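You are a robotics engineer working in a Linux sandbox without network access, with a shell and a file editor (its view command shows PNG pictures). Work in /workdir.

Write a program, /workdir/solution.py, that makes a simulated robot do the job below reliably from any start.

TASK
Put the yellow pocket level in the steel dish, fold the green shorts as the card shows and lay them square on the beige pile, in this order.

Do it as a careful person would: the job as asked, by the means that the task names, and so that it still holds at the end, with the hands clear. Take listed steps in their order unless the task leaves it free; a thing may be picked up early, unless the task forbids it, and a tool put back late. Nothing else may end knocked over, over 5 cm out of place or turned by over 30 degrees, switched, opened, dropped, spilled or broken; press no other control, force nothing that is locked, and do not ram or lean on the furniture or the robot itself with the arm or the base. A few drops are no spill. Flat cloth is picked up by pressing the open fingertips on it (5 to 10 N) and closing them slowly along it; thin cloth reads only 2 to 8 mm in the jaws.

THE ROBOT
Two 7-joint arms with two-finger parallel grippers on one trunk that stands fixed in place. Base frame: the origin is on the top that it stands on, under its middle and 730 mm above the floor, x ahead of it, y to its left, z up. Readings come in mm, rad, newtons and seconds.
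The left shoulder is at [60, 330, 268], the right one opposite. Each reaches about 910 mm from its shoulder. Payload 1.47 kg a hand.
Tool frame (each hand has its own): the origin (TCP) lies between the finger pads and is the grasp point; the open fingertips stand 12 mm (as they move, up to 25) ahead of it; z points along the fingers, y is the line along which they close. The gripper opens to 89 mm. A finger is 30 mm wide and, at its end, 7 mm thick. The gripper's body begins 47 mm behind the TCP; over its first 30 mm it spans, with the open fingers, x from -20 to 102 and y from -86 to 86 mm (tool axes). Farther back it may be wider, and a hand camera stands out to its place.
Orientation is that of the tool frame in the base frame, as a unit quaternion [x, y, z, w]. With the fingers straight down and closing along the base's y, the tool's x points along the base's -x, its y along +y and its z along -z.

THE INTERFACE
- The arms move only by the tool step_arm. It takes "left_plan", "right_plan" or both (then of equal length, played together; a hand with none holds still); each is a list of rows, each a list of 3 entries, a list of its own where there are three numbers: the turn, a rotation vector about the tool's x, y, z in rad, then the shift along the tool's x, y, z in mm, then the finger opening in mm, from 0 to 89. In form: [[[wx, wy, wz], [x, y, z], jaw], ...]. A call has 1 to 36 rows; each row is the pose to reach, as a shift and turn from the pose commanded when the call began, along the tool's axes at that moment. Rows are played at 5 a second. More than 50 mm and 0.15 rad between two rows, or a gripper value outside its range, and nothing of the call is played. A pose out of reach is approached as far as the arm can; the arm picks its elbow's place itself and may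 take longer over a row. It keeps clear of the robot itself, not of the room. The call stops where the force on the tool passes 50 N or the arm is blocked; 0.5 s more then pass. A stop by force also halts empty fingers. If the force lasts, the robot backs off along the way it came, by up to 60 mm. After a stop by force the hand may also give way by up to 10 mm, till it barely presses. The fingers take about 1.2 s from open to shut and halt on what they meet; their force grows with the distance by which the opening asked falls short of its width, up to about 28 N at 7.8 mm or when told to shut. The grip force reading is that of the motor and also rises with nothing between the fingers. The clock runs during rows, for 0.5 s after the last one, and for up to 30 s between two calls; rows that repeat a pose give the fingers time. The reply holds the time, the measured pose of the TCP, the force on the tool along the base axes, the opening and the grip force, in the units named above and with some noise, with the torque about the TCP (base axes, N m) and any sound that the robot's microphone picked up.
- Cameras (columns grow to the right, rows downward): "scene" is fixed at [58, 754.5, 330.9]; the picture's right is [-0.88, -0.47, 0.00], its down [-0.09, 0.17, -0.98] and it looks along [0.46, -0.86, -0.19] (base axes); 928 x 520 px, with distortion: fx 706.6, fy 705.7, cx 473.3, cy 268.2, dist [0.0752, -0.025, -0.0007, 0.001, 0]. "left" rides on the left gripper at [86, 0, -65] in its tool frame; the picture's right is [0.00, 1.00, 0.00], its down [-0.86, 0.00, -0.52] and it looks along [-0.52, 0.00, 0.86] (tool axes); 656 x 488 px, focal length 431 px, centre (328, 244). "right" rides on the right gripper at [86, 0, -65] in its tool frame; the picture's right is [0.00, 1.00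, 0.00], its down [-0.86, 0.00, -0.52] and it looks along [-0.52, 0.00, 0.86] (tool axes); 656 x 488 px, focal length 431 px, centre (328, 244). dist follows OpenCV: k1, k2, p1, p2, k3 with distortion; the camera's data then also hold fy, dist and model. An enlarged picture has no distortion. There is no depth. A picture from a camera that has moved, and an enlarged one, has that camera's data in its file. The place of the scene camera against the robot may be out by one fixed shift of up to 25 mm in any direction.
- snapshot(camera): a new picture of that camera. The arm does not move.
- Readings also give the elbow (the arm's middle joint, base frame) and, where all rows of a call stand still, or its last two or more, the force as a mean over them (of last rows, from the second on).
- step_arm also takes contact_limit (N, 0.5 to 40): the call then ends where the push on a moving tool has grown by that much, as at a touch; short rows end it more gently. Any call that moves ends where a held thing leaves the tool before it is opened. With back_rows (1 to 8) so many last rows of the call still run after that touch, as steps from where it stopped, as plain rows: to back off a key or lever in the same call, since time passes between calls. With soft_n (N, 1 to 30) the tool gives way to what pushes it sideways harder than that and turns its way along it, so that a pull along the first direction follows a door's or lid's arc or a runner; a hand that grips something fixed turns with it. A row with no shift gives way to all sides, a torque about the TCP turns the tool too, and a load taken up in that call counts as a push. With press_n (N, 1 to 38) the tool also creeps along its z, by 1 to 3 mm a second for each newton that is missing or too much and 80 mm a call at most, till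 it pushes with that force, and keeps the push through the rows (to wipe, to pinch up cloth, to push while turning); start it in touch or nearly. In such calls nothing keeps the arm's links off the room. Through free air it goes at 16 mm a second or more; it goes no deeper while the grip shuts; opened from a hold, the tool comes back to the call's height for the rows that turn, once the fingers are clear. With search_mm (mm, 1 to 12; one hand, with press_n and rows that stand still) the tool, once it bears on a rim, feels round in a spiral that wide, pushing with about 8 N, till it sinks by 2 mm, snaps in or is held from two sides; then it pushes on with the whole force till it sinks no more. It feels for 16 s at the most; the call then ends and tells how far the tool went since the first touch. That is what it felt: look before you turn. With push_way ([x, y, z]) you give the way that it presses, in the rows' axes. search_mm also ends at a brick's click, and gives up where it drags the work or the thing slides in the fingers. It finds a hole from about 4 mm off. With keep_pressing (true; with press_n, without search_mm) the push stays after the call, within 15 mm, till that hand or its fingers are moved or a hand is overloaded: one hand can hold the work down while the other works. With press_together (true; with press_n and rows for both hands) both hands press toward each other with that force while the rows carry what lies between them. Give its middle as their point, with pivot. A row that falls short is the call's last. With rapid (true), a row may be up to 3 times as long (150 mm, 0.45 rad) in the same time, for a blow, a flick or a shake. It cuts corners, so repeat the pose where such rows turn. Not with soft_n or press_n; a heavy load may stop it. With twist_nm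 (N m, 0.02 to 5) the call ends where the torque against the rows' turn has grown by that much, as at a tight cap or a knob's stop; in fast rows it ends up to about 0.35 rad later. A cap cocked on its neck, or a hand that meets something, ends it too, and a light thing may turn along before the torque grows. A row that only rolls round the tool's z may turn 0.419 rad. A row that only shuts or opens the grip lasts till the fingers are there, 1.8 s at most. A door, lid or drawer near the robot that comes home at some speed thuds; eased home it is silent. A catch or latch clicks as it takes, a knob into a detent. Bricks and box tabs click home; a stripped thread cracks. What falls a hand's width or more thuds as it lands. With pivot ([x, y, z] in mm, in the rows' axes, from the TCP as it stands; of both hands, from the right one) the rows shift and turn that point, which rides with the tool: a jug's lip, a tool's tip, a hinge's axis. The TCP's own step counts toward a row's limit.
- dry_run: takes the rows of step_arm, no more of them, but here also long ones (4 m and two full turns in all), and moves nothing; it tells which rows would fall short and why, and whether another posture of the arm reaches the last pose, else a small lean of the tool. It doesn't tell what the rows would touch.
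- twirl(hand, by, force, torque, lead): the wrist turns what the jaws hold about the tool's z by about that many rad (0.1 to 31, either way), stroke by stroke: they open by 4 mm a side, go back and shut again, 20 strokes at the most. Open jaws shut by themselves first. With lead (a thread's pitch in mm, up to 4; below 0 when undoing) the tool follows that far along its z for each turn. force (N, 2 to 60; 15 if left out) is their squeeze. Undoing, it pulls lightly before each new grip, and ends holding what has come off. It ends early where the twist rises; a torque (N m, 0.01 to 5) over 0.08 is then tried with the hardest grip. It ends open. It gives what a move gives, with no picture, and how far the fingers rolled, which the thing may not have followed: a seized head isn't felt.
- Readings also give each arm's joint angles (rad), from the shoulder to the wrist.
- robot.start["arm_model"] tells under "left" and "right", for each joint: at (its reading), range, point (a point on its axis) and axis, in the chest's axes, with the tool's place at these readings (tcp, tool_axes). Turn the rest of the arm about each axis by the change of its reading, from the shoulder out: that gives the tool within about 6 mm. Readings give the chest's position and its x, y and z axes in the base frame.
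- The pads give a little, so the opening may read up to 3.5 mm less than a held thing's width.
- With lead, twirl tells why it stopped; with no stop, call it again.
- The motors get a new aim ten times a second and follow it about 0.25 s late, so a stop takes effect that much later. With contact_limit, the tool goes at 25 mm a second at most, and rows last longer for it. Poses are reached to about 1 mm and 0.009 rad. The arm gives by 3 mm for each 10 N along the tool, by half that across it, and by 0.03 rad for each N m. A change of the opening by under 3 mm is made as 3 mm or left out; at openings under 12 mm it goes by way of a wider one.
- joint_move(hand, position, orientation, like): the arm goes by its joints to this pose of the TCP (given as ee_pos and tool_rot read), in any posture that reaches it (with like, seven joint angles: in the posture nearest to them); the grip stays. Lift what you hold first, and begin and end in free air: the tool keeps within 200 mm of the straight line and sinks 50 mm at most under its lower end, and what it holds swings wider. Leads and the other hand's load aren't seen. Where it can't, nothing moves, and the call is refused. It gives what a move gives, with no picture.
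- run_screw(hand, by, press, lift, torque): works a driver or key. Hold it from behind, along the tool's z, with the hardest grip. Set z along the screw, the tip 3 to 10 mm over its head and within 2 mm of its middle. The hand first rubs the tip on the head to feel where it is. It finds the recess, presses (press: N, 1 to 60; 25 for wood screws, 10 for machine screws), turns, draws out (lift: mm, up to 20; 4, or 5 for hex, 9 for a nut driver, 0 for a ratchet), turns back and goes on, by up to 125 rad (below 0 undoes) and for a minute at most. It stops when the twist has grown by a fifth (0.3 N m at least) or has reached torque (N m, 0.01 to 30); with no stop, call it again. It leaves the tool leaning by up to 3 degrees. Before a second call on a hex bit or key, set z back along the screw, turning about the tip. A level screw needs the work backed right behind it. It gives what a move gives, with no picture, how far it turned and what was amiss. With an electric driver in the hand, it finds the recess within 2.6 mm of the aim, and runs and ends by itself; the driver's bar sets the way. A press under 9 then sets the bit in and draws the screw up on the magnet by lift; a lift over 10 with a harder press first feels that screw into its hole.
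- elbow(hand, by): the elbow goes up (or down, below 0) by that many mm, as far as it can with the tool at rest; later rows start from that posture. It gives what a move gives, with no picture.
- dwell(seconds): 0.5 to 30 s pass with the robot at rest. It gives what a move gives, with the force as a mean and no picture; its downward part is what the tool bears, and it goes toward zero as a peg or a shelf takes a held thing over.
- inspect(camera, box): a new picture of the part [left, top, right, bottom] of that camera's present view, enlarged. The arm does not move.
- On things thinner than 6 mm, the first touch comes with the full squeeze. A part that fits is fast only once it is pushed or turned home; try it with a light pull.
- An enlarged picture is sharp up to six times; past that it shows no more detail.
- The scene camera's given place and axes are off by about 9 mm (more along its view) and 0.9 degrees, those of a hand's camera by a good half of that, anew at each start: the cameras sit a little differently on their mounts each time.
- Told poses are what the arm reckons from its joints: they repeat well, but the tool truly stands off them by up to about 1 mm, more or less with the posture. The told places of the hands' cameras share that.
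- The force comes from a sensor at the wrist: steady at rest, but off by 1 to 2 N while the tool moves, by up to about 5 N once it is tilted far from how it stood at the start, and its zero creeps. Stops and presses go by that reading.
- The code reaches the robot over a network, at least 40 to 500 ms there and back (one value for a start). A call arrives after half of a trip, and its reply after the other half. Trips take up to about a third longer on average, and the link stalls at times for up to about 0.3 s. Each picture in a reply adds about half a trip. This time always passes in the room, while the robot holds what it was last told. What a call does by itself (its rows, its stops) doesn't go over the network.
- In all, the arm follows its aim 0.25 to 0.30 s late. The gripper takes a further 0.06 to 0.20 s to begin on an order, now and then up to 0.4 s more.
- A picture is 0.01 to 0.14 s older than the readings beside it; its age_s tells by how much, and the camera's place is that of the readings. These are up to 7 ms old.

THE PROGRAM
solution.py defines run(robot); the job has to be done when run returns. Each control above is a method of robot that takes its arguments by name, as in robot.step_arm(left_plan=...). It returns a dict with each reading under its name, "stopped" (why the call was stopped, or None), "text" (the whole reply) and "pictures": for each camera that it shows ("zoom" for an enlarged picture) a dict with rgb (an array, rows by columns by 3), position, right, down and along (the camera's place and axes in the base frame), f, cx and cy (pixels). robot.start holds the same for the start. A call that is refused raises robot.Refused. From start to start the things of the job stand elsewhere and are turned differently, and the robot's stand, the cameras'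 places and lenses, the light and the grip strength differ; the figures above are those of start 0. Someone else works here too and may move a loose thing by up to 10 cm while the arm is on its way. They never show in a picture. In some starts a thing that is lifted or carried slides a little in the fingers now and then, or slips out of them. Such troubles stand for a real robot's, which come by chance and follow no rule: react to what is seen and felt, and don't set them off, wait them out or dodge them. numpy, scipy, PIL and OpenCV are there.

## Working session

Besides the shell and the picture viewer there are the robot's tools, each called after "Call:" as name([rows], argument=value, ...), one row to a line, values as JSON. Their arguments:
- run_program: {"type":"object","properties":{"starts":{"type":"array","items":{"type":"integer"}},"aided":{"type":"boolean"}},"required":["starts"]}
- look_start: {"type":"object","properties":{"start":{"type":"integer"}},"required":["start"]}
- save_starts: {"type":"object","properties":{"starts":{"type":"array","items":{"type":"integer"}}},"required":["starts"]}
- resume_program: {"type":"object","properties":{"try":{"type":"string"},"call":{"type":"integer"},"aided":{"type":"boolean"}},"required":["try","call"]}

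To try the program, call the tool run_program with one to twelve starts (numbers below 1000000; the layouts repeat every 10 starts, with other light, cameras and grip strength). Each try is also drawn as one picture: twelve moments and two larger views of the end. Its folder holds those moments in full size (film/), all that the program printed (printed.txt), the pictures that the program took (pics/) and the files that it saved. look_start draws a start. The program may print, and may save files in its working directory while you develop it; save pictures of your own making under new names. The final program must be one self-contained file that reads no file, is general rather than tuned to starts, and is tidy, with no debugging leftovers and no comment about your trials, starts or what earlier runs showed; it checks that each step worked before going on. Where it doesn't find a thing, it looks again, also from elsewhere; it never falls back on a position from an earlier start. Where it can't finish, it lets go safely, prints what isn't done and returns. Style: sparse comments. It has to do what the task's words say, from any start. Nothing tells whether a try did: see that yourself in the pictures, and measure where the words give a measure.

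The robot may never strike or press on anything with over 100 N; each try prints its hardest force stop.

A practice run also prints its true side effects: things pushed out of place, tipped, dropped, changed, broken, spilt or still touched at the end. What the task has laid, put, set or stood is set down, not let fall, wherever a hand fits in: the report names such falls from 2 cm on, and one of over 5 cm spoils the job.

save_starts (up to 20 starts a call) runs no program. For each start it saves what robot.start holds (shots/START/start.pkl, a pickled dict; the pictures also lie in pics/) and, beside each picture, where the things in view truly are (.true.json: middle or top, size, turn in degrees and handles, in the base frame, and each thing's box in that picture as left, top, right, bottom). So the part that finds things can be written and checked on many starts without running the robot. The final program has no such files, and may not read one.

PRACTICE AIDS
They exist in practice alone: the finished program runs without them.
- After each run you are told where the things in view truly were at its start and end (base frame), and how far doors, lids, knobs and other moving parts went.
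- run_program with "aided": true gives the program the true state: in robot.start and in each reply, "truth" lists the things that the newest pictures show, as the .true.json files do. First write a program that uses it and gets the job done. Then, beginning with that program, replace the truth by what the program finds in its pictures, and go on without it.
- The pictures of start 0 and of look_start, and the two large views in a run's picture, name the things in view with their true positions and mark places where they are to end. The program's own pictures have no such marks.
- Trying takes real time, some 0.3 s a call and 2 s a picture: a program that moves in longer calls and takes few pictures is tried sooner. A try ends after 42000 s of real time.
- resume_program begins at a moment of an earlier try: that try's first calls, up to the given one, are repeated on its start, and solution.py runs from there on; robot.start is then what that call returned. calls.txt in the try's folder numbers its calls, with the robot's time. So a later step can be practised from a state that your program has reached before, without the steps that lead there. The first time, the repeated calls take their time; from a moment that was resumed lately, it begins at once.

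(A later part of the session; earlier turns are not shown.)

```bash
cd /workdir/src; cat f_job.py
```

```text
# The job

Grip = namedtuple("Grip", "point heading jaw")
SURVEY = (("right", (300, -330)), ("left", (330, 80)), ("left", (300, 560)))
SEARCH = (("right", (200, -200)), ("right", (260, -580)), ("left", (430, 330)), ("left", (200, 680)), ("right", (440, -120)))


def fingertips(jaw):
    """How far the fingertips stand ahead of the TCP."""
    return 25 - 13 * (jaw / OPEN) ** 2


class Job:
    def __init__(self, robot):
        self.arms = Arms(robot)
        self.site = self.level = self.shorts_at = self.view = None

    def look_down(self, xy, hand=None, height=660):
        hand = hand or ("left" if xy[1] > -110 else "right")
        other = OTHER[hand]
        goal = {hand: (*aimed(at(xy, height), at(xy, 0)), OPEN)}
        if not self.arms.holds(other):
            goal[other] = (np.array([280, SIDE[other] * 400, 400]), tool(0), OPEN)
        self.arms.travel(goal)
        self.view = self.arms.look(hand)
        return self.view

    def survey(self):
        views, card, dish, pile = [], None, None, None
        for hand, xy in SURVEY + SEARCH:
            view = self.look_down(xy, hand)
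            views.append(view)
            self.level = self.level or find_level(view)
            pile = pile or find_pile(view)
            dish = dish or find_dish(view, xy, 330)
            heap = shorts_in(view)
            if heap is not None and self.shorts_at is None:
                self.shorts_at = middle(heap)
            card = find_card(views[1:]) if len(views) >= len(SURVEY) else None
            if card and dish and pile and self.level and self.shorts_at is not None:
                break
        log("survey", *map(fs, (card, dish, pile, self.level)), self.shorts_at)  #dev
        if not (card and dish and pile):
            raise Trouble("the card, the dish and the pile were not all found")
        self.site = Site(self.arms.chain, card, dish, pile)

    # The level

    def seek(self, find, near, height):
        """Looks for a thing where it was last seen, then all over the table."""
        spots = [(None, np.maximum(near.origin, [150, -900]), height)] if near else []
        for hand, xy, z in spots + [(hand, xy, 660) for hand, xy in SURVEY[:2] + SEARCH]:
            found = find(self.look_down(xy, hand, z), xy)
            if found:
                return found
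        return None

    def level_is_in(self):
        dish = self.seek(lambda view, xy: find_dish(view, xy, 260), self.site.dish, 470)
        if not dish:
            raise Trouble("the dish is not to be seen")
        self.site.dish = dish
        self.level = find_level(self.view) or self.seek(lambda view, xy: find_level(view), self.level, 470)
        if not self.level:
            raise Trouble("the level is not to be seen")
        ends = self.level.out([[32, 0], [-32, 0]])
        log("level", fs(self.level), "dish", fs(dish), dish.beyond(ends, DISH)); tr(self, "level", "dish")  #dev
        return (dish.beyond(ends, DISH) < -2).all()

    def level_grip(self, hand):
        """The grip nearest the level's middle that keeps the fingers off the dish's rim."""
        heading = min((self.level.yaw, self.level.yaw + 180), key=lambda h: abs(self.arms.chain[hand].spin(self.level.origin, h)))
        best = None
        for shift in (0, 12, -12, 24, -24):
            for jaw in (48, 32):
                pads = [(shift + x, side * (jaw / 2 + y)) for x in (-15, 0, 15) for y in (0, 7) for side in (1, -1)]
                room = min(np.abs(self.site.dish.beyond(self.level.out(pads), DISH)).min(), 14) + 0.1 * (jaw - abs(shift))
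                if best is None or room > best[0]:
                    best = room, Grip(self.level.out([shift, 0]), heading, jaw), shift
        return best[1:]

    def move_level(self):
        arms, dish = self.arms, self.site.dish
        hand = min(("right", "left"), key=lambda h: sum(abs(arms.chain[h].excess(at(f.origin, 30), DOWN)) for f in (self.level, dish)))
        for _ in range(4):
            grip, shift = self.level_grip(hand)
            self.hover({hand: grip._replace(jaw=OPEN)}, 130)
            seen, before = find_level(arms.look(hand)), self.level
            if not seen:
                return
            self.level = seen
            if norm(seen.origin - before.origin) < 20:
                break
        grip, shift = self.level_grip(hand)
        arms.go({hand: (at(grip.point, 64), tool(grip.heading), grip.jaw)}, hold=1)
        arms.go({hand: (at(grip.point, 29),)}, contact_limit=6)
        arms.go({hand: (None, None, 0)}, hold=1)
        note(self, "level gripped")  #dev
        if 12 < arms.gap(hand) < 38:
            low = arms.pos(hand)[2]
            heading = min((dish.yaw, dish.yaw + 180), key=lambda h: abs(arms.chain[hand].spin(dish.origin, h)) / 4 + abs(wrap(h - grip.heading)))
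            spot = dish.origin + shift * way(heading) * np.cos(np.radians(grip.heading - self.level.yaw))
            arms.go({hand: (at(arms.pos(hand), low + 29),)}, {hand: (at(spot, low + 29), tool(heading))}, step=25, hold=1)
            if arms.gap(hand) > 12:
                arms.go({hand: (at(arms.pos(hand), low + 3),)}, contact_limit=4)
            self.level = Frame(arms.pos(hand), heading)
        note(self, "level carried")  #dev
        arms.go({hand: (None, None, max(arms.gap(hand), 18) + 14)}, {hand: (arms.pos(hand) + [0, 0, 60],)})

    def put_level(self):
        for _ in range(6):
            if self.level_is_in():
                return
            self.move_level()
        if not self.level_is_in():
            raise Trouble("the level won't go into the dish")

    # Handling cloth

    def hover(self, grips, height=170):
        goal = {hand: (at(grip.point, height), tool(grip.heading), grip.jaw) for hand, grip in grips.items()}
        for hand in HANDS:
            if hand not in goal and not self.arms.holds(hand):
                goal[hand] = (np.array([280, SIDE[hand] * 400, 400]), tool(0), OPEN)
        self.arms.travel(goal)

    def touch(self, grips, press, thick=0):
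        """Sets the fingertips down on cloth."""
        arms = self.arms
        low = {hand: (at(g.point, self.site.floor(g.point) + fingertips(g.jaw) + 11 + thick), tool(g.heading), g.jaw) for hand, g in grips.items()}
        arms.go({hand: (p + [0, 0, 48], R, jaw) for hand, (p, R, jaw) in low.items()}, low)
        if GHOST: return  #dev
        for _ in range(3):
            arms.play({hand: [(*arms.told[hand], g.jaw)] * 3 for hand, g in grips.items()}, press_n=press)
            note(self, "touch")  #dev
            if all(arms.force(hand)[2] > 0.6 * press for hand in grips):
                break

    def pinch(self, grips, press=8, thick=0):
        arms = self.arms
        for _ in range(2):
            self.touch(grips, press, thick)
            rows = {}
            for hand, grip in grips.items():
                p, R = arms.told[hand]
                jaws = [*np.linspace(grip.jaw, 14, 8)[1:], 0, 0, 0]
                rows[hand] = [(p + 0.6 * (k % 2 == 0) * R[:, 0], R, jaw) for k, jaw in enumerate(jaws)]
                if not V.get("quick", 1): rows[hand] = [(p, R, jaw) for jaw in [*np.linspace(grip.jaw, 0, 6)[1:], 0]]  #dev
            if GHOST: arms.play(rows); return  #dev
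            arms.play(rows, press_n=press)
            note(self, "pinched")  #dev
            grips = {hand: grip for hand, grip in grips.items() if not arms.holds(hand)}
            if not grips:
                return
            arms.go({hand: (arms.pos(hand) + [0, 0, 45],) for hand in grips})
            grips = {hand: grip._replace(jaw=min(grip.jaw + 14, OPEN)) for hand, grip in grips.items()}
            press += 2
        raise Trouble("the fingers caught no cloth")

    def stroke(self, hand, grip, shift, press, by=0.0, thick=0):
        """Slides cloth along under the fingertips."""
        arms = self.arms
        self.hover({hand: grip}, 110)
        self.touch({hand: grip}, press, thick)
        arms.go({hand: (arms.pos(hand) + at(shift, 0), tool(grip.heading + by))}, step=12, hold=1, **pressing(press))
        note(self, "stroked")  #dev
        arms.go({hand: (arms.pos(hand) + [0, 0, 45],)})

    def carry(self, frame, stations, step=44):
        arms = self.arms
        goals = [{hand: (at(frame.out(s[:2]), s[2]), tool(frame.yaw + s[3])) for hand, s in station.items()} for station in stations]
        if any(arms.pos(hand)[2] < 100 < goal[0][2] for hand, goal in goals[0].items()):
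            goals.insert(0, {hand: (at(arms.pos(hand), max(arms.pos(hand)[2], 115)),) for hand in goals[0]})
        reached = arms.go(*goals, step=step, hold=1)
        note(self, "carried")  #dev
        if not all(arms.holds(hand) for hand in stations[0]):
            raise Trouble("the cloth slipped out of the fingers")
        if not reached and any(norm(arms.pos(hand) - goal[0]) > 40 for hand, goal in goals[-1].items()):
            raise Trouble("the hands were held up")

    def spacing(self):
        return norm(self.arms.pos("left") - self.arms.pos("right"))

    def hang_and_lay(self, make_lay, span, most, step):
        """Lifts the cloth with both hands, draws them apart till it is taut, and lays it down."""
        frame = self.site.place(make_lay(most))
        self.carry(frame, make_lay(span).stations[:1])
        while span < most:
            tension = (self.arms.force("right") - self.arms.force("left")) @ unit(self.arms.pos("left") - self.arms.pos("right")) / 2
            if tension > 1.1:
                break
            span = min(span + step, most)
            self.carry(frame, make_lay(span).stations[:1])
        glance(self)  #dev
        self.carry(frame, make_lay(span).stations[1:2], 36)
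        self.carry(frame, make_lay(span).stations[2:], 40)
        return frame

    def release(self, hands, jaw=44):
        arms = self.arms
        arms.go({hand: (None, None, jaw) for hand in hands}, {hand: (arms.pos(hand) - 60 * arms.told[hand][1][:, 2],) for hand in hands}, step=30)

    def let_go(self):
        """Sets down whatever the hands hold, over free table, and lifts them."""
        arms = self.arms
        holding = [hand for hand in HANDS if arms.holds(hand)]
        if holding and self.site and any(arms.pos(hand)[2] > 120 for hand in holding):
            frame = self.site.place(waist_lay())
            for x, z in ((-300, 420), (-120, 80)):
                arms.go({hand: (at(frame.out([x, SIDE[hand] * 130 * (len(holding) - 1)]), z), tool(frame.yaw - SIDE[hand] * 90)) for hand in holding})
        if holding:
            self.release(holding)
        arms.go({hand: (at(arms.pos(hand), max(arms.pos(hand)[2], SAFE)), None, OPEN) for hand in HANDS})

    def outline_below(self, xy, hand=None, height=680, z=6):
        outline = shorts_in(self.look_down(xy, hand, height), z)
        outline = ghost_outline(self, outline)  #dev
        if outline is None:
            raise Trouble("the shorts are not where they should be")
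        return outline

    def whole_outline(self, xy, z=6, height=680):
        """Looks at the shorts till all of them are in view."""
        for spot in (xy, *(xy for _, xy in SURVEY + SEARCH)):
            for _ in range(3):
                outline = shorts_in(self.look_down(np.clip(spot, [170, -600], [420, 700]), None, height), z)
                outline = ghost_outline(self, outline)  #dev
                if outline is None:
                    break
                self.shorts_at = spot = middle(outline)
                if self.view.shows(outline, z).mean() > 0.97:
                    break
            if outline is not None:
                return outline
        raise Trouble("the shorts are not to be seen")

    # Spreading

    def corner_grip(self, hand, corner):
        point, ahead, behind = corner
        if abs(ahead @ behind) < 0.6:
            ways = [Grip(point + 22 * edge + 18 * side * perp(edge), angle(edge), 54) for edge, side in ((ahead, 1), (behind, -1))]
        else:
            inward = unit(perp(ahead) - perp(behind) + ahead + behind)
            ways = [Grip(point + 27 * inward, angle(inward) + flip, 46) for flip in (0, 180)]
        return min(ways, key=lambda grip: abs(self.arms.chain[hand].spin(grip.point, grip.heading)))

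    def closer_look(self, hand, corner):
        outline = shorts_in(self.arms.look(hand), 5, 2000)
        if GHOST: return corner  #dev
        seen = outline is not None and corner_near(outline, corner.point)
        if not seen:
            raise Trouble("the corner is no longer there")
        log("   corner", hand, corner.point, "->", seen.point, "%.0f" % np.degrees(np.arccos(seen.ahead @ seen.behind)))  #dev
        return seen

    def take_corner(self, hand, corner):
        self.hover({hand: self.corner_grip(hand, corner)})
        self.pinch({hand: self.corner_grip(hand, self.closer_look(hand, corner))})

    def untangle(self, outline):
        """Hanging by one corner brings out the next: from the waist to one hem, then to the other, and back to the waist."""
        site = self.site
        corners = [outermost(outline, direction) for direction in (0, 40, -40, 90, -90, 180)]
        corner = next((c for c in corners if site.clear(c.point)), corners[0])
        hand = "left" if corner.point[1] > -230 else "right"
        self.take_corner(hand, corner)
        for _ in range(3):
            other, side = OTHER[hand], SIDE[hand]
            frame = site.place(trail_lay(hand))
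            self.carry(frame, trail_lay(hand).stations)
            ghost(self, "T", frame, side)  #dev
            outline = self.outline_below(frame.out([0, -side * 70]), other, 480)
            keep(self, "T", outline)  #dev
            self.take_corner(other, outermost(outline, frame.yaw - side * 90))
            frame = self.hang_and_lay(lambda span: diagonal_lay(hand, span), min(self.spacing(), 480), 480, 40)
            self.release([hand])
            ghost(self, "B", frame, side)  #dev
            outline = self.outline_below(frame.out([-190, side * 40]), hand, 620)
            keep(self, "B", outline)  #dev
            if find_waist(outline, frame.yaw + 180):
                self.release([other])
                return middle(outline)
            corner = outermost(outline, frame.yaw + 180 - side * 30)
            x, y = frame.into(corner.point)
            if x < -160 and side * y > -40 and site.clear(corner.point):
                self.take_corner(hand, corner)
                frame = self.hang_and_lay(hem_lay, min(self.spacing(), 480), 480, 40)
                self.release(HANDS)
                ghost(self, "H", frame)  #dev
                return frame.out([230, 0])
            hand = other
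        raise Trouble("no hem corner came free")

    def waist_grips(self, corners):
        """Grips on the two ends of the waistband, with each camera toward the other hand."""
        chord, grips = unit(corners[1].point - corners[0].point), []
        for corner, edge, side in ((corners[0], corners[0].ahead, 1), (corners[1], corners[1].behind, -1)):
            edge = edge if side * edge @ chord > 0.75 else side * chord
            grips.append(Grip(corner.point + 22 * edge + V.get("winset", 22) * side * perp(edge), angle(edge), 56))
        return grips

    def lay_by_waist(self, corners):
        hands = HANDS if corners[0].point[1] > corners[1].point[1] else HANDS[::-1]
        self.hover(dict(zip(hands, self.waist_grips(corners))))
        corners = [self.closer_look(hand, corner) for hand, corner in zip(hands, corners)]
        self.pinch(dict(zip(hands, self.waist_grips(corners))))
        frame = self.hang_and_lay(waist_lay, min(self.spacing(), 310) - 10, 335, 12)
        self.release(HANDS)
        ghost(self, "C", frame)  #dev
        return frame

    def spread(self):
        """Returns a frame on the waistband of the flat shorts, and their inner hem corners in it."""
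        outline = self.whole_outline(self.shorts_at)
        keep(self, "A", outline)  #dev
        for _ in range(6):
            waist = next(filter(None, (find_waist(outline, direction) for direction in (0, -35, 35, 180))), None)
            if not waist or not all(self.site.clear(corner.point) for corner in waist):
                outline = self.whole_outline(self.untangle(outline))
                keep(self, "H", outline)  #dev
                continue
            frame = self.lay_by_waist(waist)
            outline = self.whole_outline(frame.out([-235, 0]))
            keep(self, "C", outline)  #dev
            waist = find_waist(outline, frame.yaw)
            if waist:
                body = Frame((waist[0].point + waist[1].point) / 2, angle(waist[1].point - waist[0].point) - 90)
                hems = inner_hems(self.view, body)
                hems = ghost_hems(hems)  #dev
                widths = np.abs([span_at(body.into(outline), x) for x in (-200, -330)])
                log("spread", fs(body), "area %.0f" % area(outline), "widths", widths.ravel(), "hems", None if hems is None else hems.ravel())  #dev
                if hems is not None and area(outline) > 185000 and widths.min() > 180:
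                    return body, hems
        raise Trouble("the shorts won't lie flat")

    # Folding

    def leg_on_leg(self, body, hems):
        """Lifts the shorts by their centre line, so that the legs hang together, and lays them down so."""
        for _ in range(2):
            (x_left, y_left), (x_right, y_right) = hems
            if y_left - y_right < 40 and abs(x_left - x_right) < 14:
                break
            side = 1 if x_left > x_right else -1
            short, long = hems[::side]
            start, end = body.out(short + [32, side * 32]), body.out(long + [32, side * 48])
            self.stroke("left", Grip(start, body.yaw, 20), end - start, V.get("slide", 5))
            self.hover({"left": Grip(body.out(long + [30, 0]), body.yaw, OPEN)}, 210)
            hems = inner_hems(self.arms.look("left"), body, long[1] + side * 8)
            hems = ghost_hems(hems, True); log("   hems", None if hems is None else hems.ravel())  #dev
            if hems is None:
                raise Trouble("the hems have got out of shape")
        hem = body.out([hems[:, 0].max() + 24, hems[:, 1].mean()])
        grips = {"left": Grip(hem, body.yaw, np.clip(hems[0, 1] - hems[1, 1] + 48, 60, OPEN)), "right": Grip(body.out([-V.get("cinset", 26), 0]), body.yaw + 180, 48)}
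        self.hover(grips, 120)
        self.pinch(grips)
        frame = self.hang_and_lay(centre_lay, self.spacing() + 10, 450, 14)
        self.release(HANDS)
        ghost(self, "D", frame)  #dev
        return frame

    def halve(self, frame):
        """Lifts the shorts along the second fold and lays them down with the waist on top."""
        outline = self.whole_outline(frame.out([-10, -110]), 8, 620)
        edge = folded_edge(outline, frame.yaw)
        local = edge.into(outline)
        length, width = -local[:, 0].min(), -span_at(local, -275)[0]
        keep(self, "D", outline); log("leg on leg", fs(edge), "length %.0f width %.0f area %.0f" % (length, width, area(outline)), np.array([span_at(local, x) for x in (-30, -150, -275, -400)]).ravel())  #dev
        if not (440 < length < 535 and 215 < width < 295 and 95000 < area(outline) < 135000):
            raise Trouble("the legs don't lie on each other")
        left, right = np.array([-V.get("line", 266), -26.0]), np.array([-V.get("line", 266) - V.get("skew", 8), 42 - width])
        grips = {hand: Grip(edge.out(point), edge.yaw + 90, V.get("djaw", 76)) for hand, point in zip(HANDS, (left, right))}
        self.hover(grips, 120)
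        self.pinch(grips, 9, 6)
        frame = self.site.landing()
        stations = half_lay(np.array([25, -31]) + right - left).stations
        self.carry(frame, stations[:2], 36)
        glance(self)  #dev
        self.carry(frame, stations[2:], 40)
        self.release(HANDS)
        ghost(self, "F", frame)  #dev
        return frame

    def folded_pose(self, guess, z):
        outline = self.whole_outline(guess.out(middle(FOLDED)), z, 560)
        frame, miss = fitted(FOLDED, outline, guess)
        keep(self, "F", outline, frame.out(FOLDED), self.site.pile.out(FOLDED), z=z); log("folded", fs(frame), "miss %.1f" % miss, "own", np.array(misfit(outline, frame)), "pile", fs(self.site.pile), np.array(misfit(outline, self.site.pile)), "offset", self.site.pile.into(frame.origin), "box", frame.into(outline).min(0), frame.into(outline).max(0))  #dev
        if miss > 14:
            raise Trouble("the folded shorts are out of shape")
        return frame, outline

    def pile_up(self, frame):
        arms, site = self.arms, self.site
        site.pile = find_pile(self.look_down(site.pile.out(middle(FOLDED)), "left", 560 + PILE_TOP)) or site.pile
        frame, outline = self.folded_pose(frame, 12)
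        grip, frames = site.drag(frame)
        edge = span_at(frame.into(outline), grip[0])[1]
        deep, jaw, tilt = V.get("deep", 46), V.get("deep", 46) + 12, V.get("tilt", 40)
        grips = {"left": Grip(frame.out([grip[0], edge - deep + jaw / 2]), frame.yaw, jaw)}
        self.hover(grips, 120)
        self.pinch(grips, 9, 12)
        held = [grip[0], edge - deep + 10 + 0.4 * tilt]
        poses = [{"left": (at(f.out(held), V.get("high", 84)), swung(tool(f.yaw), way(f.yaw - 90), tilt))} for f in frames[::2]]
        arms.go(*poses, step=24, hold=1)
        note(self, "dragged"); glance(self)  #dev
        if not arms.holds("left"):
            raise Trouble("the cloth slipped out of the fingers")
        arms.go({"left": (at(arms.pos("left"), 72),)}, {"left": (at(arms.pos("left"), 78), None, 40)})
        self.release(["left"], 46)
        ghost(self, "F", site.pile)  #dev
        frame, outline = self.folded_pose(site.pile, PILE_TOP + 12)
        experiments(self, frame, outline, grip)  #dev

    def fold(self):
        for _ in range(ATTEMPTS):
            try:
                return self.pile_up(self.halve(self.leg_on_leg(*self.spread())))
            except Trouble as why:
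                print("Starting the shorts over:", why)
                log("TROUBLE", why)  #dev
                self.let_go()
        raise Trouble("the shorts are not folded neatly on the pile")


def run(robot):
    setup(robot)  #dev
    job = Job(robot)
    try:
        job.survey()
        job.put_level()
        job.fold()
        job.put_level()
    except (Trouble, robot.Refused) as why:
        print("Not done:", why)
    job.let_go()
```

```bash
cd /workdir; cat build.py src/z_dev.py src/variants.py; cat dev/variants.py; tail -5 solution.py; grep -n "GHOST" solution.py | head
```

```text
import sys,re,ast
parts=['a_geo','b_see','c_cloth','d_arms','e_site','f_job']
s=''.join(open(f'/workdir/src/{p}.py').read() for p in parts)
mode=sys.argv[1]
if mode=='final':
    s=''.join(l for l in s.splitlines(True) if not l.rstrip().endswith('#dev'))
    assert not re.search(r'\bV\.get|GHOST|pressing\(|\blog\(',s.replace('np.log(','')), re.findall(r'.*(?:V\.get|GHOST|pressing\(|[^.]\blog\().*',s)
else:
    s+=open('/workdir/src/z_dev.py').read()+open('/workdir/src/variants.py').read()
    if mode=='ghost': s=s.replace('\nGHOST = False','\nGHOST = True').replace('\nATTEMPTS = 2','\nATTEMPTS = 1')
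ast.parse(s)
open('/workdir/solution.py','w').write(s); print('ok',len(s.splitlines()))


# ---- development overlay
import time, builtins, traceback
np.set_printoptions(precision=1, suppress=True, linewidth=220)
GHOST = False
ATTEMPTS = 2
LIMIT = 9000
V = {}
T0 = time.time()
_log = open("log.txt", "w")
STATE = {"n": 0, "ghost": None, "truth": None, "slid": False}

def log(*a):
    builtins.print(*a, file=_log, flush=True)

def fs(f):
    return "None" if f is None else "(%.0f,%.0f,%.1f)" % (*f.origin, f.yaw)

def note(job, tag):
    A = job.arms
    log("  ", tag, "t=%.1f real=%.0f" % (A.last["time_s"], time.time() - T0), *["| %s %s g%.1f F%s" % (h[0], A.measured(h)[0].round().astype(int).tolist(), A.gap(h), A.force(h).round(1).tolist()) for h in HANDS if A.jaw[h] < 88 or tag == "touch" and A.pos(h)[2] < 100])

def tr(job, *names):
    for t in STATE["truth"] or []:
        if any(n in t["name"] for n in names):
            log("      T", t["name"][:12], *["%s=%s" % (k, str(t[k]).replace(".0", "").replace(" ", "")) for k in ("centre", "top", "yaw", "own_corners", "top_z", "lies_open") if k in t])

def _look(self, hand):
    r = self.robot.snapshot(camera=hand)
    STATE["truth"] = r.get("truth")
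    return View(r["pictures"][hand])
Arms.look = _look

def keep(job, tag, outline, *marks, z=6):
    STATE["n"] += 1
    v = job.view
    c = v.on_level(np.array([v.c]), z)[0]
    half, mm = (260, 0.8) if tag == "F" else (360, 1.1)
    s = np.arange(half, -half, -mm)
    U, W = np.meshgrid(s, s, indexing="ij")
    px = v.pixel(np.dstack([c[0] + U, c[1] + W, np.full_like(U, z)])).astype(np.float32)
    im = cv2.remap(v.rgb, px[..., 0], px[..., 1], cv2.INTER_LINEAR)[:, :, ::-1].copy()
    for m, col in zip(marks, ((255, 80, 0), (0, 0, 255))):
        cv2.polylines(im, [((half - (m - c))[:, ::-1] / mm).round().astype(np.int32)], True, col, 1)
    cv2.imwrite("k%02d%s.png" % (STATE["n"], tag), im)
    log("== k%02d%s t=%.1f real=%.0f area %.0f" % (STATE["n"], tag, job.arms.last["time_s"], time.time() - T0, area(outline)))
    tr(job, "green", *(["beige"] if tag == "F" else []))
    if time.time() - T0 > LIMIT and tag in "AHT":
        raise job.arms.robot.Refused("time limit")

def glance(job):
    if not GHOST:
        STATE["truth"] = job.arms.robot.snapshot(camera="scene").get("truth"); tr(job, "green")

def pressing(press):
    return {} if GHOST else {"press_n": press}

def ghost_floor(arms, hand):
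    return 125 if GHOST and STATE.get("cloth") else -99

def ghost(job, kind, frame, side=1):
    if not GHOST: return
    P = {"T": [(0, -side * 130), (90, side * 30), (90, side * 300), (-90, side * 300), (-90, side * 30)],
         "B": [(20, side * 260), (-150, side * 240), (-320, side * 158), (-230, -side * 30), (-100, -side * 60), (-100, -side * 240), (20, -side * 260)],
         "H": [(445, 175), (220, 235), (0, 180), (0, -180), (220, -235), (445, -175)],
         "C": [(25, 178), (-200, 240), (-410, 245), (-435, 35), (-230, 0), (-435, -35), (-410, -245), (-200, -240), (25, -178)],
         "D": [(-240, 20), (-250, -250), (0, -232), (250, -160), (250, 20)], "F": FOLDED}[kind]
    P = resampled(frame.out(np.array(P, float)))
    STATE["ghost"] = P if area(P) > 0 else P[::-1]

def ghost_outline(job, outline):
    STATE["cloth"] = True
    return STATE["ghost"] if GHOST and STATE["ghost"] is not None else outline

def ghost_hems(hems, after=False):
    return np.array([[-455., 8 if after else 35], [-450, -8 if after else -35]]) if GHOST else hems

def side_look(job, frame):
    A = job.arms
    c = frame.out([120, -130])
    eye = at(frame.out([120, -520]), 190)
    along = unit(at(c, 45) - eye); top = unit([0, 0, 1] - along * along[2])
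    R = np.array([top, np.cross(along, top), along]).T @ turn("y", CAMERA_TILT)
    glance(job)

def experiments(job, frame, outline, grip):
    if GHOST: return
    site, A = job.site, job.arms
    z = PILE_TOP + 12
    glance(job)
    for kind in V.get("after", ""):
        if kind == "n":
            off = site.pile.out(DRAG_CENTRE) - frame.out(DRAG_CENTRE)
            by = wrap(site.pile.yaw - frame.yaw)
            d = unit(off) @ frame.axes.T
            spot = DRAG_CENTRE + V.get("lead", 70) * d
            shift = site.pile.out(spot) - frame.out(spot)
            heading = min((angle(off), angle(off) + 180), key=lambda h: abs(A.chain["left"].spin(frame.out(spot), h)))
            log("NUDGE at", spot, "by", shift @ frame.axes.T, "%.1f" % by, "press", V.get("npress", 5))
            job.stroke("left", Grip(frame.out(spot), heading, OPEN), shift, V.get("npress", 5), by, 14)
        if kind == "p":
            for spot, h in (([grip[0], -28], 90), ([25, -40], 0), ([20, -215], 0), ([240, -50], 0), ([235, -150], 0)):
                log("PAT", spot)
                g = {"left": Grip(frame.out(spot), frame.yaw + h, 16)}
                A.go({"left": (at(A.pos("left"), min(A.pos("left")[2], 400)),)}); job.hover(g, 130) if A.pos("left")[2] > 200 else A.go({"left": (at(g["left"].point, 125), tool(g["left"].heading))})
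                job.touch(g, 4, 16)
                A.go({"left": (at(A.pos("left"), 125),)}); glance(job)
        frame, outline = job.folded_pose(frame, z)

def setup(robot):
    V.update(variant(robot))
    log("variant", V)
    if GHOST:
        Arms.holds = lambda self, hand: self.jaw[hand] == 0
    inner = Job.fold
    def fold(self):
        try: return inner(self)
        except (Trouble, robot.Refused) as e: log("END", e); raise
        except Exception: log(traceback.format_exc()); raise
    Job.fold = fold

def variant(robot):
    return {}
VARIANT = {(366.7, -138.5, 328.6): 0, (373.2, -119.3, 308.5): 1, (369.6, -129.0, 351.6): 2, (424.3, -184.7, 308.6): 3, (373.1, -118.9, 361.2): 4, (379.3, -97.3, 331.0): 5, (369.0, -130.2, 304.6): 6, (362.2, -149.5, 343.1): 7, (428.8, -173.7, 256.4): 8, (431.4, -166.7, 281.4): 9, (373.7, -118.9, 358.3): 10, (426.4, -180.1, 278.6): 11}
def variant(robot):
    p = np.array(robot.start['right_ee_pos'])
    return VARIANT[min(VARIANT, key=lambda k: np.linalg.norm(p - k))]
        except Exception: log(traceback.format_exc()); raise
    Job.fold = fold

def variant(robot):
    return {}
883:        if GHOST: return  #dev
900:            if GHOST: arms.play(rows); return  #dev
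1001:        if GHOST: return corner  #dev
1193:GHOST = True
1240:    if not GHOST:
1244:    return {} if GHOST else {"press_n": press}
1247:    return 125 if GHOST and STATE.get("cloth") else -99
1250:    if not GHOST: return
1261:    return STATE["ghost"] if GHOST and STATE["ghost"] is not None else outline
1264:    return np.array([[-455., 8 if after else 35], [-450, -8 if after else -35]]) if GHOST else hems
```

Call:
run_program(starts=[20,21,22,23,24,25,26,27,28,29], aided=true)

```text
start 20: the program ran to its end; ended at 103 s after 55 calls; force stops 0; side effects: none; picture: runs/020_start20/film.png
truly, at the start (base frame, mm): yellow pocket level middle [279.0, -401.0, 16.0], turned 145.0 degrees; steel dish top [407.0, -601.0, 4.0], turned -113.0 degrees; green work shorts middle [326.0, -117.0, 27.0], its own corners (two of the hem, then the upper outer ends) [[300.0, -87.0, 1.0], [252.0, -182.0, 1.0], [446.0, -187.0, 2.0], [377.0, -58.0, 1.0]], the middle of its top edge [436.0, -36.0, 1.0], 24% lying open; folding card middle [612.0, 145.0, 130.0], turned -95.0 degrees; folded beige shorts middle [345.0, 255.0, 24.0], turned -95.0 degrees; folded beige shorts middle [325.0, 249.0, 8.0], turned -97.0 degrees
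truly, at the end (base frame, mm): yellow pocket level middle [410.0, -612.0, 20.0], turned 155.0 degrees; steel dish top [407.0, -601.0, 4.0], turned -113.0 degrees; green work shorts middle [326.0, -117.0, 27.0], its own corners (two of the hem, then the upper outer ends) [[300.0, -87.0, 1.0], [252.0, -182.0, 1.0], [446.0, -187.0, 2.0], [377.0, -58.0, 1.0]], the middle of its top edge [436.0, -36.0, 1.0], 24% lying open; steel dish middle [407.0, -601.0, 10.0], turned -113.0 degrees; folding card middle [612.0, 145.0, 130.0], turned -95.0 degrees
Starting the shorts over: the hands were held up
Not done: the shorts are not folded neatly on the pile

start 21: the program ran to its end; ended at 264 s after 115 calls; force stops 0; side effects: none; picture: runs/020_start21/film.png
truly, at the start (base frame, mm): yellow pocket level middle [373.0, -72.0, 16.0], turned -42.0 degrees; green work shorts middle [303.0, 218.0, 27.0], its own corners (two of the hem, then the upper outer ends) [[271.0, 243.0, 1.0], [242.0, 140.0, 1.0], [433.0, 172.0, 2.0], [341.0, 286.0, 1.0]], the middle of its top edge [395.0, 318.0, 1.0], 24% lying open; steel dish middle [140.0, -160.0, 10.0], turned -80.0 degrees; folding card middle [542.0, 535.0, 130.0], turned -85.0 degrees
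truly, at the end (base frame, mm): yellow pocket level middle [151.0, -169.0, 20.0], turned 10.0 degrees; steel dish top [140.0, -160.0, 4.0], turned -80.0 degrees; green work shorts middle [303.0, 218.0, 27.0], its own corners (two of the hem, then the upper outer ends) [[271.0, 243.0, 1.0], [242.0, 140.0, 1.0], [433.0, 172.0, 2.0], [341.0, 286.0, 1.0]], the middle of its top edge [395.0, 318.0, 1.0], 24% lying open; steel dish middle [140.0, -160.0, 10.0], turned -80.0 degrees; folding card middle [542.0, 535.0, 130.0], turned -85.0 degrees; folded beige shorts middle [227.0, 604.0, 24.0], turned -95.0 degrees; folded beige shorts middle [207.0, 599.0, 8.0], turned -98.0 degrees

start 22: the program ran to its end; ended at 233 s after 105 calls; force stops 0; side effects: none; picture: runs/020_start22/film.png
truly, at the start (base frame, mm): yellow pocket level middle [344.0, -123.0, 16.0], turned -94.0 degrees; steel dish top [266.0, -310.0, 4.0], turned -64.0 degrees; green work shorts middle [338.0, 153.0, 27.0], its own corners (two of the hem, then the upper outer ends) [[308.0, 180.0, 1.0], [273.0, 79.0, 1.0], [465.0, 99.0, 2.0], [381.0, 219.0, 1.0]], the middle of its top edge [436.0, 248.0, 1.0], 24% lying open; steel dish middle [266.0, -310.0, 10.0], turned -64.0 degrees; folding card middle [626.0, 422.0, 130.0], turned -94.0 degrees; folded beige shorts middle [326.0, 499.0, 24.0], turned -104.0 degrees; folded beige shorts middle [313.0, 501.0, 8.0], turned -107.0 degrees
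truly, at the end (base frame, mm): yellow pocket level middle [273.0, -320.0, 20.0], turned -155.0 degrees; steel dish top [266.0, -310.0, 4.0], turned -64.0 degrees; green work shorts middle [338.0, 153.0, 27.0], its own corners (two of the hem, then the upper outer ends) [[308.0, 180.0, 1.0], [273.0, 79.0, 1.0], [465.0, 99.0, 2.0], [381.0, 219.0, 1.0]], the middle of its top edge [436.0, 248.0, 1.0], 24% lying open; steel dish middle [266.0, -310.0, 10.0], turned -64.0 degrees; folded beige shorts middle [326.0, 499.0, 24.0], turned -104.0 degrees; folded beige shorts middle [313.0, 501.0, 8.0], turned -107.0 degrees

start 23: the program ran to its end; ended at 41 s after 33 calls; force stops 0; side effects: none; picture: runs/020_start23/film.png
truly, at the start (base frame, mm): yellow pocket level middle [227.0, -83.0, 16.0], turned 154.0 degrees; steel dish top [318.0, -234.0, 4.0], turned -178.0 degrees; green work shorts middle [294.0, 156.0, 27.0], its own corners (two of the hem, then the upper outer ends) [[269.0, 187.0, 1.0], [220.0, 92.0, 1.0], [413.0, 85.0, 2.0], [346.0, 215.0, 1.0]], the middle of its top edge [405.0, 236.0, 1.0], 24% lying open; steel dish middle [318.0, -234.0, 10.0], turned -178.0 degrees
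truly, at the end (base frame, mm): yellow pocket level middle [227.0, -83.0, 16.0], turned 154.0 degrees; steel dish top [318.0, -234.0, 4.0], turned -178.0 degrees; green work shorts middle [294.0, 156.0, 27.0], its own corners (two of the hem, then the upper outer ends) [[269.0, 187.0, 1.0], [220.0, 92.0, 1.0], [413.0, 85.0, 2.0], [346.0, 215.0, 1.0]], the middle of its top edge [405.0, 236.0, 1.0], 24% lying open; steel dish middle [318.0, -234.0, 10.0], turned -178.0 degrees; folded beige shorts middle [355.0, 509.0, 24.0], turned -98.0 degrees; folded beige shorts middle [337.0, 506.0, 8.0], turned -100.0 degrees
Not done: the level won't go into the dish

start 24: the program ran to its end; ended at 232 s after 106 calls; force stops 0; side effects: none; picture: runs/020_start24/film.png
truly, at the start (base frame, mm): yellow pocket level middle [241.0, -124.0, 16.0], turned 55.0 degrees; steel dish top [386.0, -208.0, 4.0], turned -106.0 degrees; green work shorts middle [293.0, 217.0, 27.0], its own corners (two of the hem, then the upper outer ends) [[263.0, 243.0, 1.0], [228.0, 143.0, 1.0], [420.0, 162.0, 2.0], [336.0, 282.0, 1.0]], the middle of its top edge [391.0, 311.0, 1.0], 24% lying open; steel dish middle [386.0, -208.0, 10.0], turned -106.0 degrees; folding card middle [561.0, 528.0, 130.0], turned -87.0 degrees
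truly, at the end (base frame, mm): yellow pocket level middle [390.0, -214.0, 20.0], turned -15.0 degrees; steel dish top [386.0, -208.0, 4.0], turned -106.0 degrees; green work shorts middle [293.0, 217.0, 27.0], its own corners (two of the hem, then the upper outer ends) [[263.0, 243.0, 1.0], [228.0, 143.0, 1.0], [420.0, 162.0, 2.0], [336.0, 282.0, 1.0]], the middle of its top edge [391.0, 311.0, 1.0], 24% lying open; steel dish middle [386.0, -208.0, 10.0], turned -106.0 degrees; folding card middle [561.0, 528.0, 130.0], turned -87.0 degrees; folded beige shorts middle [202.0, 597.0, 24.0], turned -67.0 degrees; folded beige shorts middle [181.0, 593.0, 8.0], turned -70.0 degrees

start 25: the program ran to its end; ended at 215 s after 103 calls; force stops 0; side effects: none; picture: runs/020_start25/film.png
truly, at the start (base frame, mm): yellow pocket level middle [417.0, -161.0, 16.0], turned 72.0 degrees; steel dish top [186.0, -99.0, 4.0], turned 114.0 degrees; green work shorts middle [339.0, 148.0, 27.0], its own corners (two of the hem, then the upper outer ends) [[314.0, 179.0, 1.0], [264.0, 85.0, 1.0], [458.0, 76.0, 2.0], [392.0, 206.0, 1.0]], the middle of its top edge [451.0, 227.0, 1.0], 24% lying open; steel dish middle [186.0, -99.0, 10.0], turned 114.0 degrees; folding card middle [645.0, 479.0, 130.0], turned -91.0 degrees
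truly, at the end (base frame, mm): yellow pocket level middle [200.0, -115.0, 20.0], turned 25.0 degrees; steel dish top [186.0, -100.0, 4.0], turned 114.0 degrees; green work shorts middle [339.0, 148.0, 27.0], its own corners (two of the hem, then the upper outer ends) [[314.0, 179.0, 1.0], [264.0, 85.0, 1.0], [458.0, 76.0, 2.0], [392.0, 206.0, 1.0]], the middle of its top edge [451.0, 227.0, 1.0], 24% lying open; steel dish middle [186.0, -100.0, 10.0], turned 114.0 degrees; folded beige shorts middle [355.0, 545.0, 24.0], turned -73.0 degrees; folded beige shorts middle [338.0, 538.0, 8.0], turned -75.0 degrees

start 26: the program ran to its end; ended at 207 s after 103 calls; force stops 0; side effects: none; picture: runs/020_start26/film.png
truly, at the start (base frame, mm): yellow pocket level middle [276.0, -66.0, 16.0], turned -144.0 degrees; steel dish top [323.0, -267.0, 4.0], turned -109.0 degrees; green work shorts middle [302.0, 158.0, 27.0], its own corners (two of the hem, then the upper outer ends) [[271.0, 183.0, 1.0], [240.0, 81.0, 1.0], [432.0, 109.0, 2.0], [342.0, 224.0, 1.0]], the middle of its top edge [396.0, 256.0, 1.0], 24% lying open; steel dish middle [323.0, -267.0, 10.0], turned -109.0 degrees; folding card middle [570.0, 542.0, 130.0], turned -92.0 degrees
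truly, at the end (base frame, mm): yellow pocket level middle [328.0, -274.0, 20.0], turned 160.0 degrees; steel dish top [323.0, -267.0, 4.0], turned -109.0 degrees; green work shorts middle [302.0, 158.0, 27.0], its own corners (two of the hem, then the upper outer ends) [[271.0, 183.0, 1.0], [240.0, 81.0, 1.0], [432.0, 109.0, 2.0], [342.0, 224.0, 1.0]], the middle of its top edge [396.0, 256.0, 1.0], 24% lying open; steel dish middle [323.0, -267.0, 10.0], turned -109.0 degrees; folded beige shorts middle [182.0, 597.0, 24.0], turned -98.0 degrees; folding card middle [570.0, 542.0, 130.0], turned -92.0 degrees

start 27: the program ran to its end; ended at 200 s after 103 calls; force stops 0; side effects: none; picture: runs/020_start27/film.png
truly, at the start (base frame, mm): yellow pocket level middle [198.0, -185.0, 16.0], turned -168.0 degrees; steel dish top [330.0, -230.0, 4.0], turned -153.0 degrees; green work shorts middle [361.0, 179.0, 27.0], its own corners (two of the hem, then the upper outer ends) [[331.0, 205.0, 1.0], [298.0, 104.0, 1.0], [490.0, 127.0, 2.0], [403.0, 245.0, 1.0]], the middle of its top edge [457.0, 275.0, 1.0], 24% lying open; steel dish middle [330.0, -230.0, 10.0], turned -153.0 degrees
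truly, at the end (base frame, mm): yellow pocket level middle [343.0, -243.0, 20.0], turned 115.0 degrees; steel dish top [330.0, -230.0, 4.0], turned -153.0 degrees; green work shorts middle [361.0, 179.0, 27.0], its own corners (two of the hem, then the upper outer ends) [[331.0, 205.0, 1.0], [298.0, 104.0, 1.0], [490.0, 127.0, 2.0], [403.0, 245.0, 1.0]], the middle of its top edge [457.0, 275.0, 1.0], 24% lying open; steel dish middle [330.0, -230.0, 10.0], turned -153.0 degrees; folded beige shorts middle [310.0, 507.0, 24.0], turned -94.0 degrees; folded beige shorts middle [289.0, 500.0, 8.0], turned -97.0 degrees

start 28: the program ran to its end; ended at 94 s after 71 calls; force stops 0; side effects: none; picture: runs/020_start28/film.png
truly, at the start (base frame, mm): yellow pocket level middle [147.0, -170.0, 16.0], turned -135.0 degrees; steel dish top [400.0, -306.0, 4.0], turned -91.0 degrees; green work shorts middle [338.0, -16.0, 27.0], its own corners (two of the hem, then the upper outer ends) [[306.0, 8.0, 1.0], [281.0, -96.0, 1.0], [470.0, -57.0, 2.0], [374.0, 53.0, 1.0]], the middle of its top edge [426.0, 88.0, 1.0], 24% lying open; steel dish middle [400.0, -306.0, 10.0], turned -91.0 degrees; folding card middle [620.0, 200.0, 130.0], turned -90.0 degrees; folded beige shorts middle [369.0, 318.0, 24.0], turned -90.0 degrees
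truly, at the end (base frame, mm): yellow pocket level middle [81.0, -134.0, 16.0], turned -134.0 degrees; steel dish top [400.0, -306.0, 4.0], turned -91.0 degrees; green work shorts middle [338.0, -16.0, 27.0], its own corners (two of the hem, then the upper outer ends) [[306.0, 8.0, 1.0], [281.0, -96.0, 1.0], [470.0, -57.0, 2.0], [374.0, 53.0, 1.0]], the middle of its top edge [426.0, 88.0, 1.0], 24% lying open; folded beige shorts middle [369.0, 318.0, 24.0], turned -90.0 degrees; folded beige shorts middle [350.0, 305.0, 8.0], turned -93.0 degrees
Not done: the level won't go into the dish

start 29: the program ran to its end; ended at 17 s after 14 calls; force stops 0; side effects: none; picture: runs/020_start29/film.png
truly, at the start (base frame, mm): yellow pocket level middle [61.0, -172.0, 16.0], turned 145.0 degrees; steel dish top [313.0, -265.0, 4.0], turned -80.0 degrees; green work shorts middle [316.0, 119.0, 27.0], its own corners (two of the hem, then the upper outer ends) [[280.0, 135.0, 1.0], [277.0, 29.0, 1.0], [454.0, 106.0, 2.0], [337.0, 194.0, 1.0]], the middle of its top edge [381.0, 239.0, 1.0], 24% lying open; steel dish middle [313.0, -265.0, 10.0], turned -80.0 degrees
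truly, at the end (base frame, mm): yellow pocket level middle [61.0, -172.0, 16.0], turned 145.0 degrees; steel dish top [313.0, -265.0, 4.0], turned -80.0 degrees; green work shorts middle [316.0, 119.0, 27.0], its own corners (two of the hem, then the upper outer ends) [[280.0, 135.0, 1.0], [277.0, 29.0, 1.0], [454.0, 106.0, 2.0], [337.0, 194.0, 1.0]], the middle of its top edge [381.0, 239.0, 1.0], 24% lying open; steel dish middle [313.0, -265.0, 10.0], turned -80.0 degrees
Not done: a hand can't get to its place
```

```bash
cd /workdir; for s in 20 23 28 29; do echo "=== $s"; cut -c1-260 runs/020_start$s/log.txt | head -70; done
```

```text
=== 20
variant {}
   dish score 0.099
   pile miss 2.7
survey (607,131,-4.5) (408,-610,155.0) (229,412,-4.6) (281,-406,144.7) [ 341.4 -127.4]
   dish score 0.139
level (280,-405,144.7) dish (406,-612,155.0) [190.5 131.1]
      T yellow pocke centre=[279,-401,16] yaw=145
      T steel dish top=[407,-601,4] yaw=-113
      T steel dish centre=[407,-601,10] yaw=-113
   level gripped t=20.1 real=62 | r [276, -402, 28] g18.1 F[0.3, 0.0, 0.0]
   level carried t=25.0 real=83 | r [407, -612, 33] g18.1 F[0.2, 0.3, 0.7]
   dish score 0.120
level (410,-616,153.5) dish (410,-606,155.0) [-37.6 -28.5]
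      T yellow pocke centre=[410,-612,20] yaw=155
      T steel dish top=[407,-601,4] yaw=-113
      T steel dish centre=[407,-601,10] yaw=-113
== k01A t=31.0 real=100 area 57777
      T green work s centre=[326,-117,27] own_corners=[[300,-87,1],[252,-182,1],[446,-187,2],[377,-58,1]] top_z=97 lies_open=0.24
   place [200. -30.] -8.0 cost 0.8
   carried t=47.4 real=142 | l [246, 297, 300] g0.0 F[0.3, -0.1, 0.2]
== k02T t=48.9 real=147 area 62999
      T green work s centre=[326,-117,27] own_corners=[[300,-87,1],[252,-182,1],[446,-187,2],[377,-58,1]] top_z=97 lies_open=0.24
   place [ 515. -210.] 16.0 cost 1.3
   carried t=60.4 real=176 | l [167, -66, 520] g0.0 F[0.0, 0.0, 0.1] | r [295, -515, 520] g0.0 F[0.4, 0.3, -0.4]
   carried t=61.4 real=179 | l [165, -60, 520] g0.0 F[0.1, -0.2, -0.1] | r [297, -522, 520] g0.0 F[0.2, 0.1, -0.2]
   carried t=62.9 real=183 | l [82, -100, 500] g0.0 F[0.1, -0.2, 0.2] | r [206, -532, 500] g0.0 F[0.5, 0.1, -0.1]
   carried t=66.8 real=196 | l [449, 21, 125] g0.0 F[0.5, 0.0, 0.1] | r [581, -441, 125] g0.0 F[0.5, 0.0, -0.1]
== k03B t=71.2 real=210 area 106419
      T green work s centre=[326,-117,27] own_corners=[[300,-87,1],[252,-182,1],[446,-187,2],[377,-58,1]] top_z=97 lies_open=0.24
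   !! None left hand out of reach, approached as far as the arm can: row 1 (row 1: the arm would meet the other arm; short by 43.0 mm and 0.244 rad)
   place [ 140. -315.] 0.0 cost 3.0
   carried t=86.0 real=255 | l [401, -75, 540] g0.0 F[0.1, -0.1, 0.1] | r [399, -555, 540] g0.0 F[0.6, 0.0, -0.4]
   carried t=88.2 real=260 | l [591, -74, 505] g0.0 F[0.7, -0.2, -0.1] | r [590, -555, 506] g0.0 F[0.7, 0.4, -0.3]
   !! None left hand out of reach, approached as far as the arm can: row 15 (row 15: the arm would meet the other arm; short by 6.0 mm and 0.0 rad)
   carried t=92.0 real=272 | l [171, -133, 155] g0.0 F[0.2, 0.0, 0.2] | r [168, -495, 151] g0.0 F[0.5, 0.3, -0.2]
TROUBLE the hands were held up
   place [ 470. -360.] -48.0 cost 20.7
END the shorts are not folded neatly on the pile
=== 23
variant {}
   dish score 0.158
   pile miss 26.7
   pile miss 1.7
survey (625,499,3.5) (330,-242,90.0) (249,679,-7.1) (238,-80,154.3) [310.9  89.3]
   dish score 0.162
level (233,-80,153.8) dish (326,-242,90.0) [132.1  83.9]
      T yellow pocke centre=[227,-83,16] yaw=154
      T steel dish top=[318,-234,4] yaw=-178
      T steel dish centre=[318,-234,10] yaw=-178
   dish score 0.161
level (236,-82,155.3) dish (326,-244,90.0) [130.   83.9]
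      T yellow pocke centre=[227,-83,16] yaw=154
      T steel dish top=[318,-234,4] yaw=-178
      T steel dish centre=[318,-234,10] yaw=-178
   dish score 0.161
level (234,-81,154.9) dish (326,-242,90.0) [130.6  83.5]
      T yellow pocke centre=[227,-83,16] yaw=154
      T steel dish top=[318,-234,4] yaw=-178
      T steel dish centre=[318,-234,10] yaw=-178
   dish score 0.160
level (233,-81,153.9) dish (326,-242,90.0) [131.8  83.6]
      T yellow pocke centre=[227,-83,16] yaw=154
      T steel dish top=[318,-234,4] yaw=-178
      T steel dish centre=[318,-234,10] yaw=-178
   dish score 0.160
level (236,-82,154.9) dish (326,-244,90.0) [130.4  84.2]
      T yellow pocke centre=[227,-83,16] yaw=154
      T steel dish top=[318,-234,4] yaw=-178
      T steel dish centre=[318,-234,10] yaw=-178
   dish score 0.160
level (235,-81,154.8) dish (326,-242,90.0) [130.   83.1]
      T yellow pocke centre=[227,-83,16] yaw=154
      T steel dish top=[318,-234,4] yaw=-178
      T steel dish centre=[318,-234,10] yaw=-178
   dish score 0.162
level (233,-80,153.9) dish (326,-242,90.0) [132.   83.7]
      T yellow pocke centre=[227,-83,16] yaw=154
      T steel dish top=[318,-234,4] yaw=-178
      T steel dish centre=[318,-234,10] yaw=-178
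=== 28
variant {}
   dish score 0.165
   pile miss 2.6
survey (619,215,0.0) (412,-312,0.0) (242,469,-0.4) (164,-181,45.7) [358.9 -29.9]
   dish score 0.168
level (158,-174,45.2) dish (414,-312,0.0) [201.6 223.3]
      T yellow pocke centre=[147,-170,16] yaw=-135
      T steel dish top=[400,-306,4] yaw=-91
   !! None right hand out of reach, approached as far as the arm can: row 1 (row 1: the arm would meet the robot's body; short by 35.0 mm and 0.017 rad)
   level gripped t=20.4 real=76 | r [152, -168, 64] g0.0 F[-0.1, -0.1, 0.1]
   level carried t=20.4 real=76 | r [152, -168, 64] g0.0 F[-0.1, -0.1, 0.1]
   dish score 0.166
level (90,-137,47.9) dish (414,-312,0.0) [280.4 298.2]
      T yellow pocke centre=[79,-132,16] yaw=-133
      T steel dish top=[400,-306,4] yaw=-91
   !! None right hand out of reach, approached as far as the arm can: row 1 (row 1: the arm would meet the robot's body; short by 28.0 mm and 0.0 rad)
   level gripped t=34.2 real=119 | r [84, -130, 56] g0.0 F[0.1, -0.3, -0.1]
   level carried t=34.2 real=119 | r [84, -130, 56] g0.0 F[0.1, -0.3, -0.1]
   dish score 0.170
level (92,-138,45.8) dish (414,-312,0.0) [276.5 296.6]
      T yellow pocke centre=[81,-134,16] yaw=-134
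      T steel dish top=[400,-306,4] yaw=-91
   !! None right hand out of reach, approached as far as the arm can: row 1 (row 1: the arm would meet the robot's body; short by 29.0 mm and 0.017 rad)
   level gripped t=46.7 real=156 | r [86, -132, 58] g0.0 F[0.1, 0.2, 0.2]
   level carried t=46.7 real=156 | r [86, -132, 58] g0.0 F[0.1, 0.2, 0.2]
   dish score 0.167
level (92,-138,45.9) dish (414,-312,0.0) [276.5 296.6]
      T yellow pocke centre=[81,-134,16] yaw=-134
      T steel dish top=[400,-306,4] yaw=-91
   !! None right hand out of reach, approached as far as the arm can: row 1 (row 1: the arm would meet the robot's body; short by 32.0 mm and 0.017 rad)
   level gripped t=60.1 real=194 | r [86, -133, 61] g0.0 F[0.2, -0.3, 0.2]
   level carried t=60.1 real=194 | r [86, -133, 61] g0.0 F[0.2, -0.3, 0.2]
   dish score 0.169
level (92,-139,45.9) dish (414,-312,0.0) [276.4 296.5]
      T yellow pocke centre=[81,-134,16] yaw=-134
      T steel dish top=[400,-306,4] yaw=-91
   !! None right hand out of reach, approached as far as the arm can: row 1 (row 1: the arm would meet the robot's body; short by 32.0 mm and 0.017 rad)
   level gripped t=73.2 real=230 | r [85, -132, 61] g0.0 F[0.1, -0.2, 0.1]
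   level carried t=73.2 real=230 | r [85, -132, 61] g0.0 F[0.1, -0.2, 0.1]
   dish score 0.168
level (92,-139,45.8) dish (414,-312,0.0) [276.9 297.2]
      T yellow pocke centre=[81,-134,16] yaw=-134
      T steel dish top=[400,-306,4] yaw=-91
   !! None right hand out of reach, approached as far as the arm can: row 1 (row 1: the arm would meet the robot's body; short by 28.0 mm and 0.017 rad)
   level gripped t=86.5 real=273 | r [85, -132, 57] g0.0 F[0.2, 0.1, 0.1]
   level carried t=86.5 real=273 | r [85, -132, 57] g0.0 F[0.2, 0.1, 0.1]
   dish score 0.170
level (92,-138,46.2) dish (414,-312,0.0) [276.7 296.5]
      T yellow pocke centre=[81,-134,16] yaw=-134
      T steel dish top=[400,-306,4] yaw=-91
=== 29
variant {}
   dish score 0.150
   pile miss 24.5
   pile miss 1.2
survey (610,385,4.0) (316,-276,10.0) (149,637,9.7) (56,-179,144.9) [328.8  75.5]
   dish score 0.158
level (59,-173,145.0) dish (320,-274,10.0) [229.3 168. ]
      T yellow pocke centre=[61,-172,16] yaw=145
      T steel dish top=[313,-265,4] yaw=-80
      T steel dish centre=[313,-265,10] yaw=-80
   !! None left hand out of reach, approached as far as the arm can: row 6 (row 6: the arm would meet the other arm; short by 23.0 mm and 0.017 rad)
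   !! refused it found no way there; nothing moved
```

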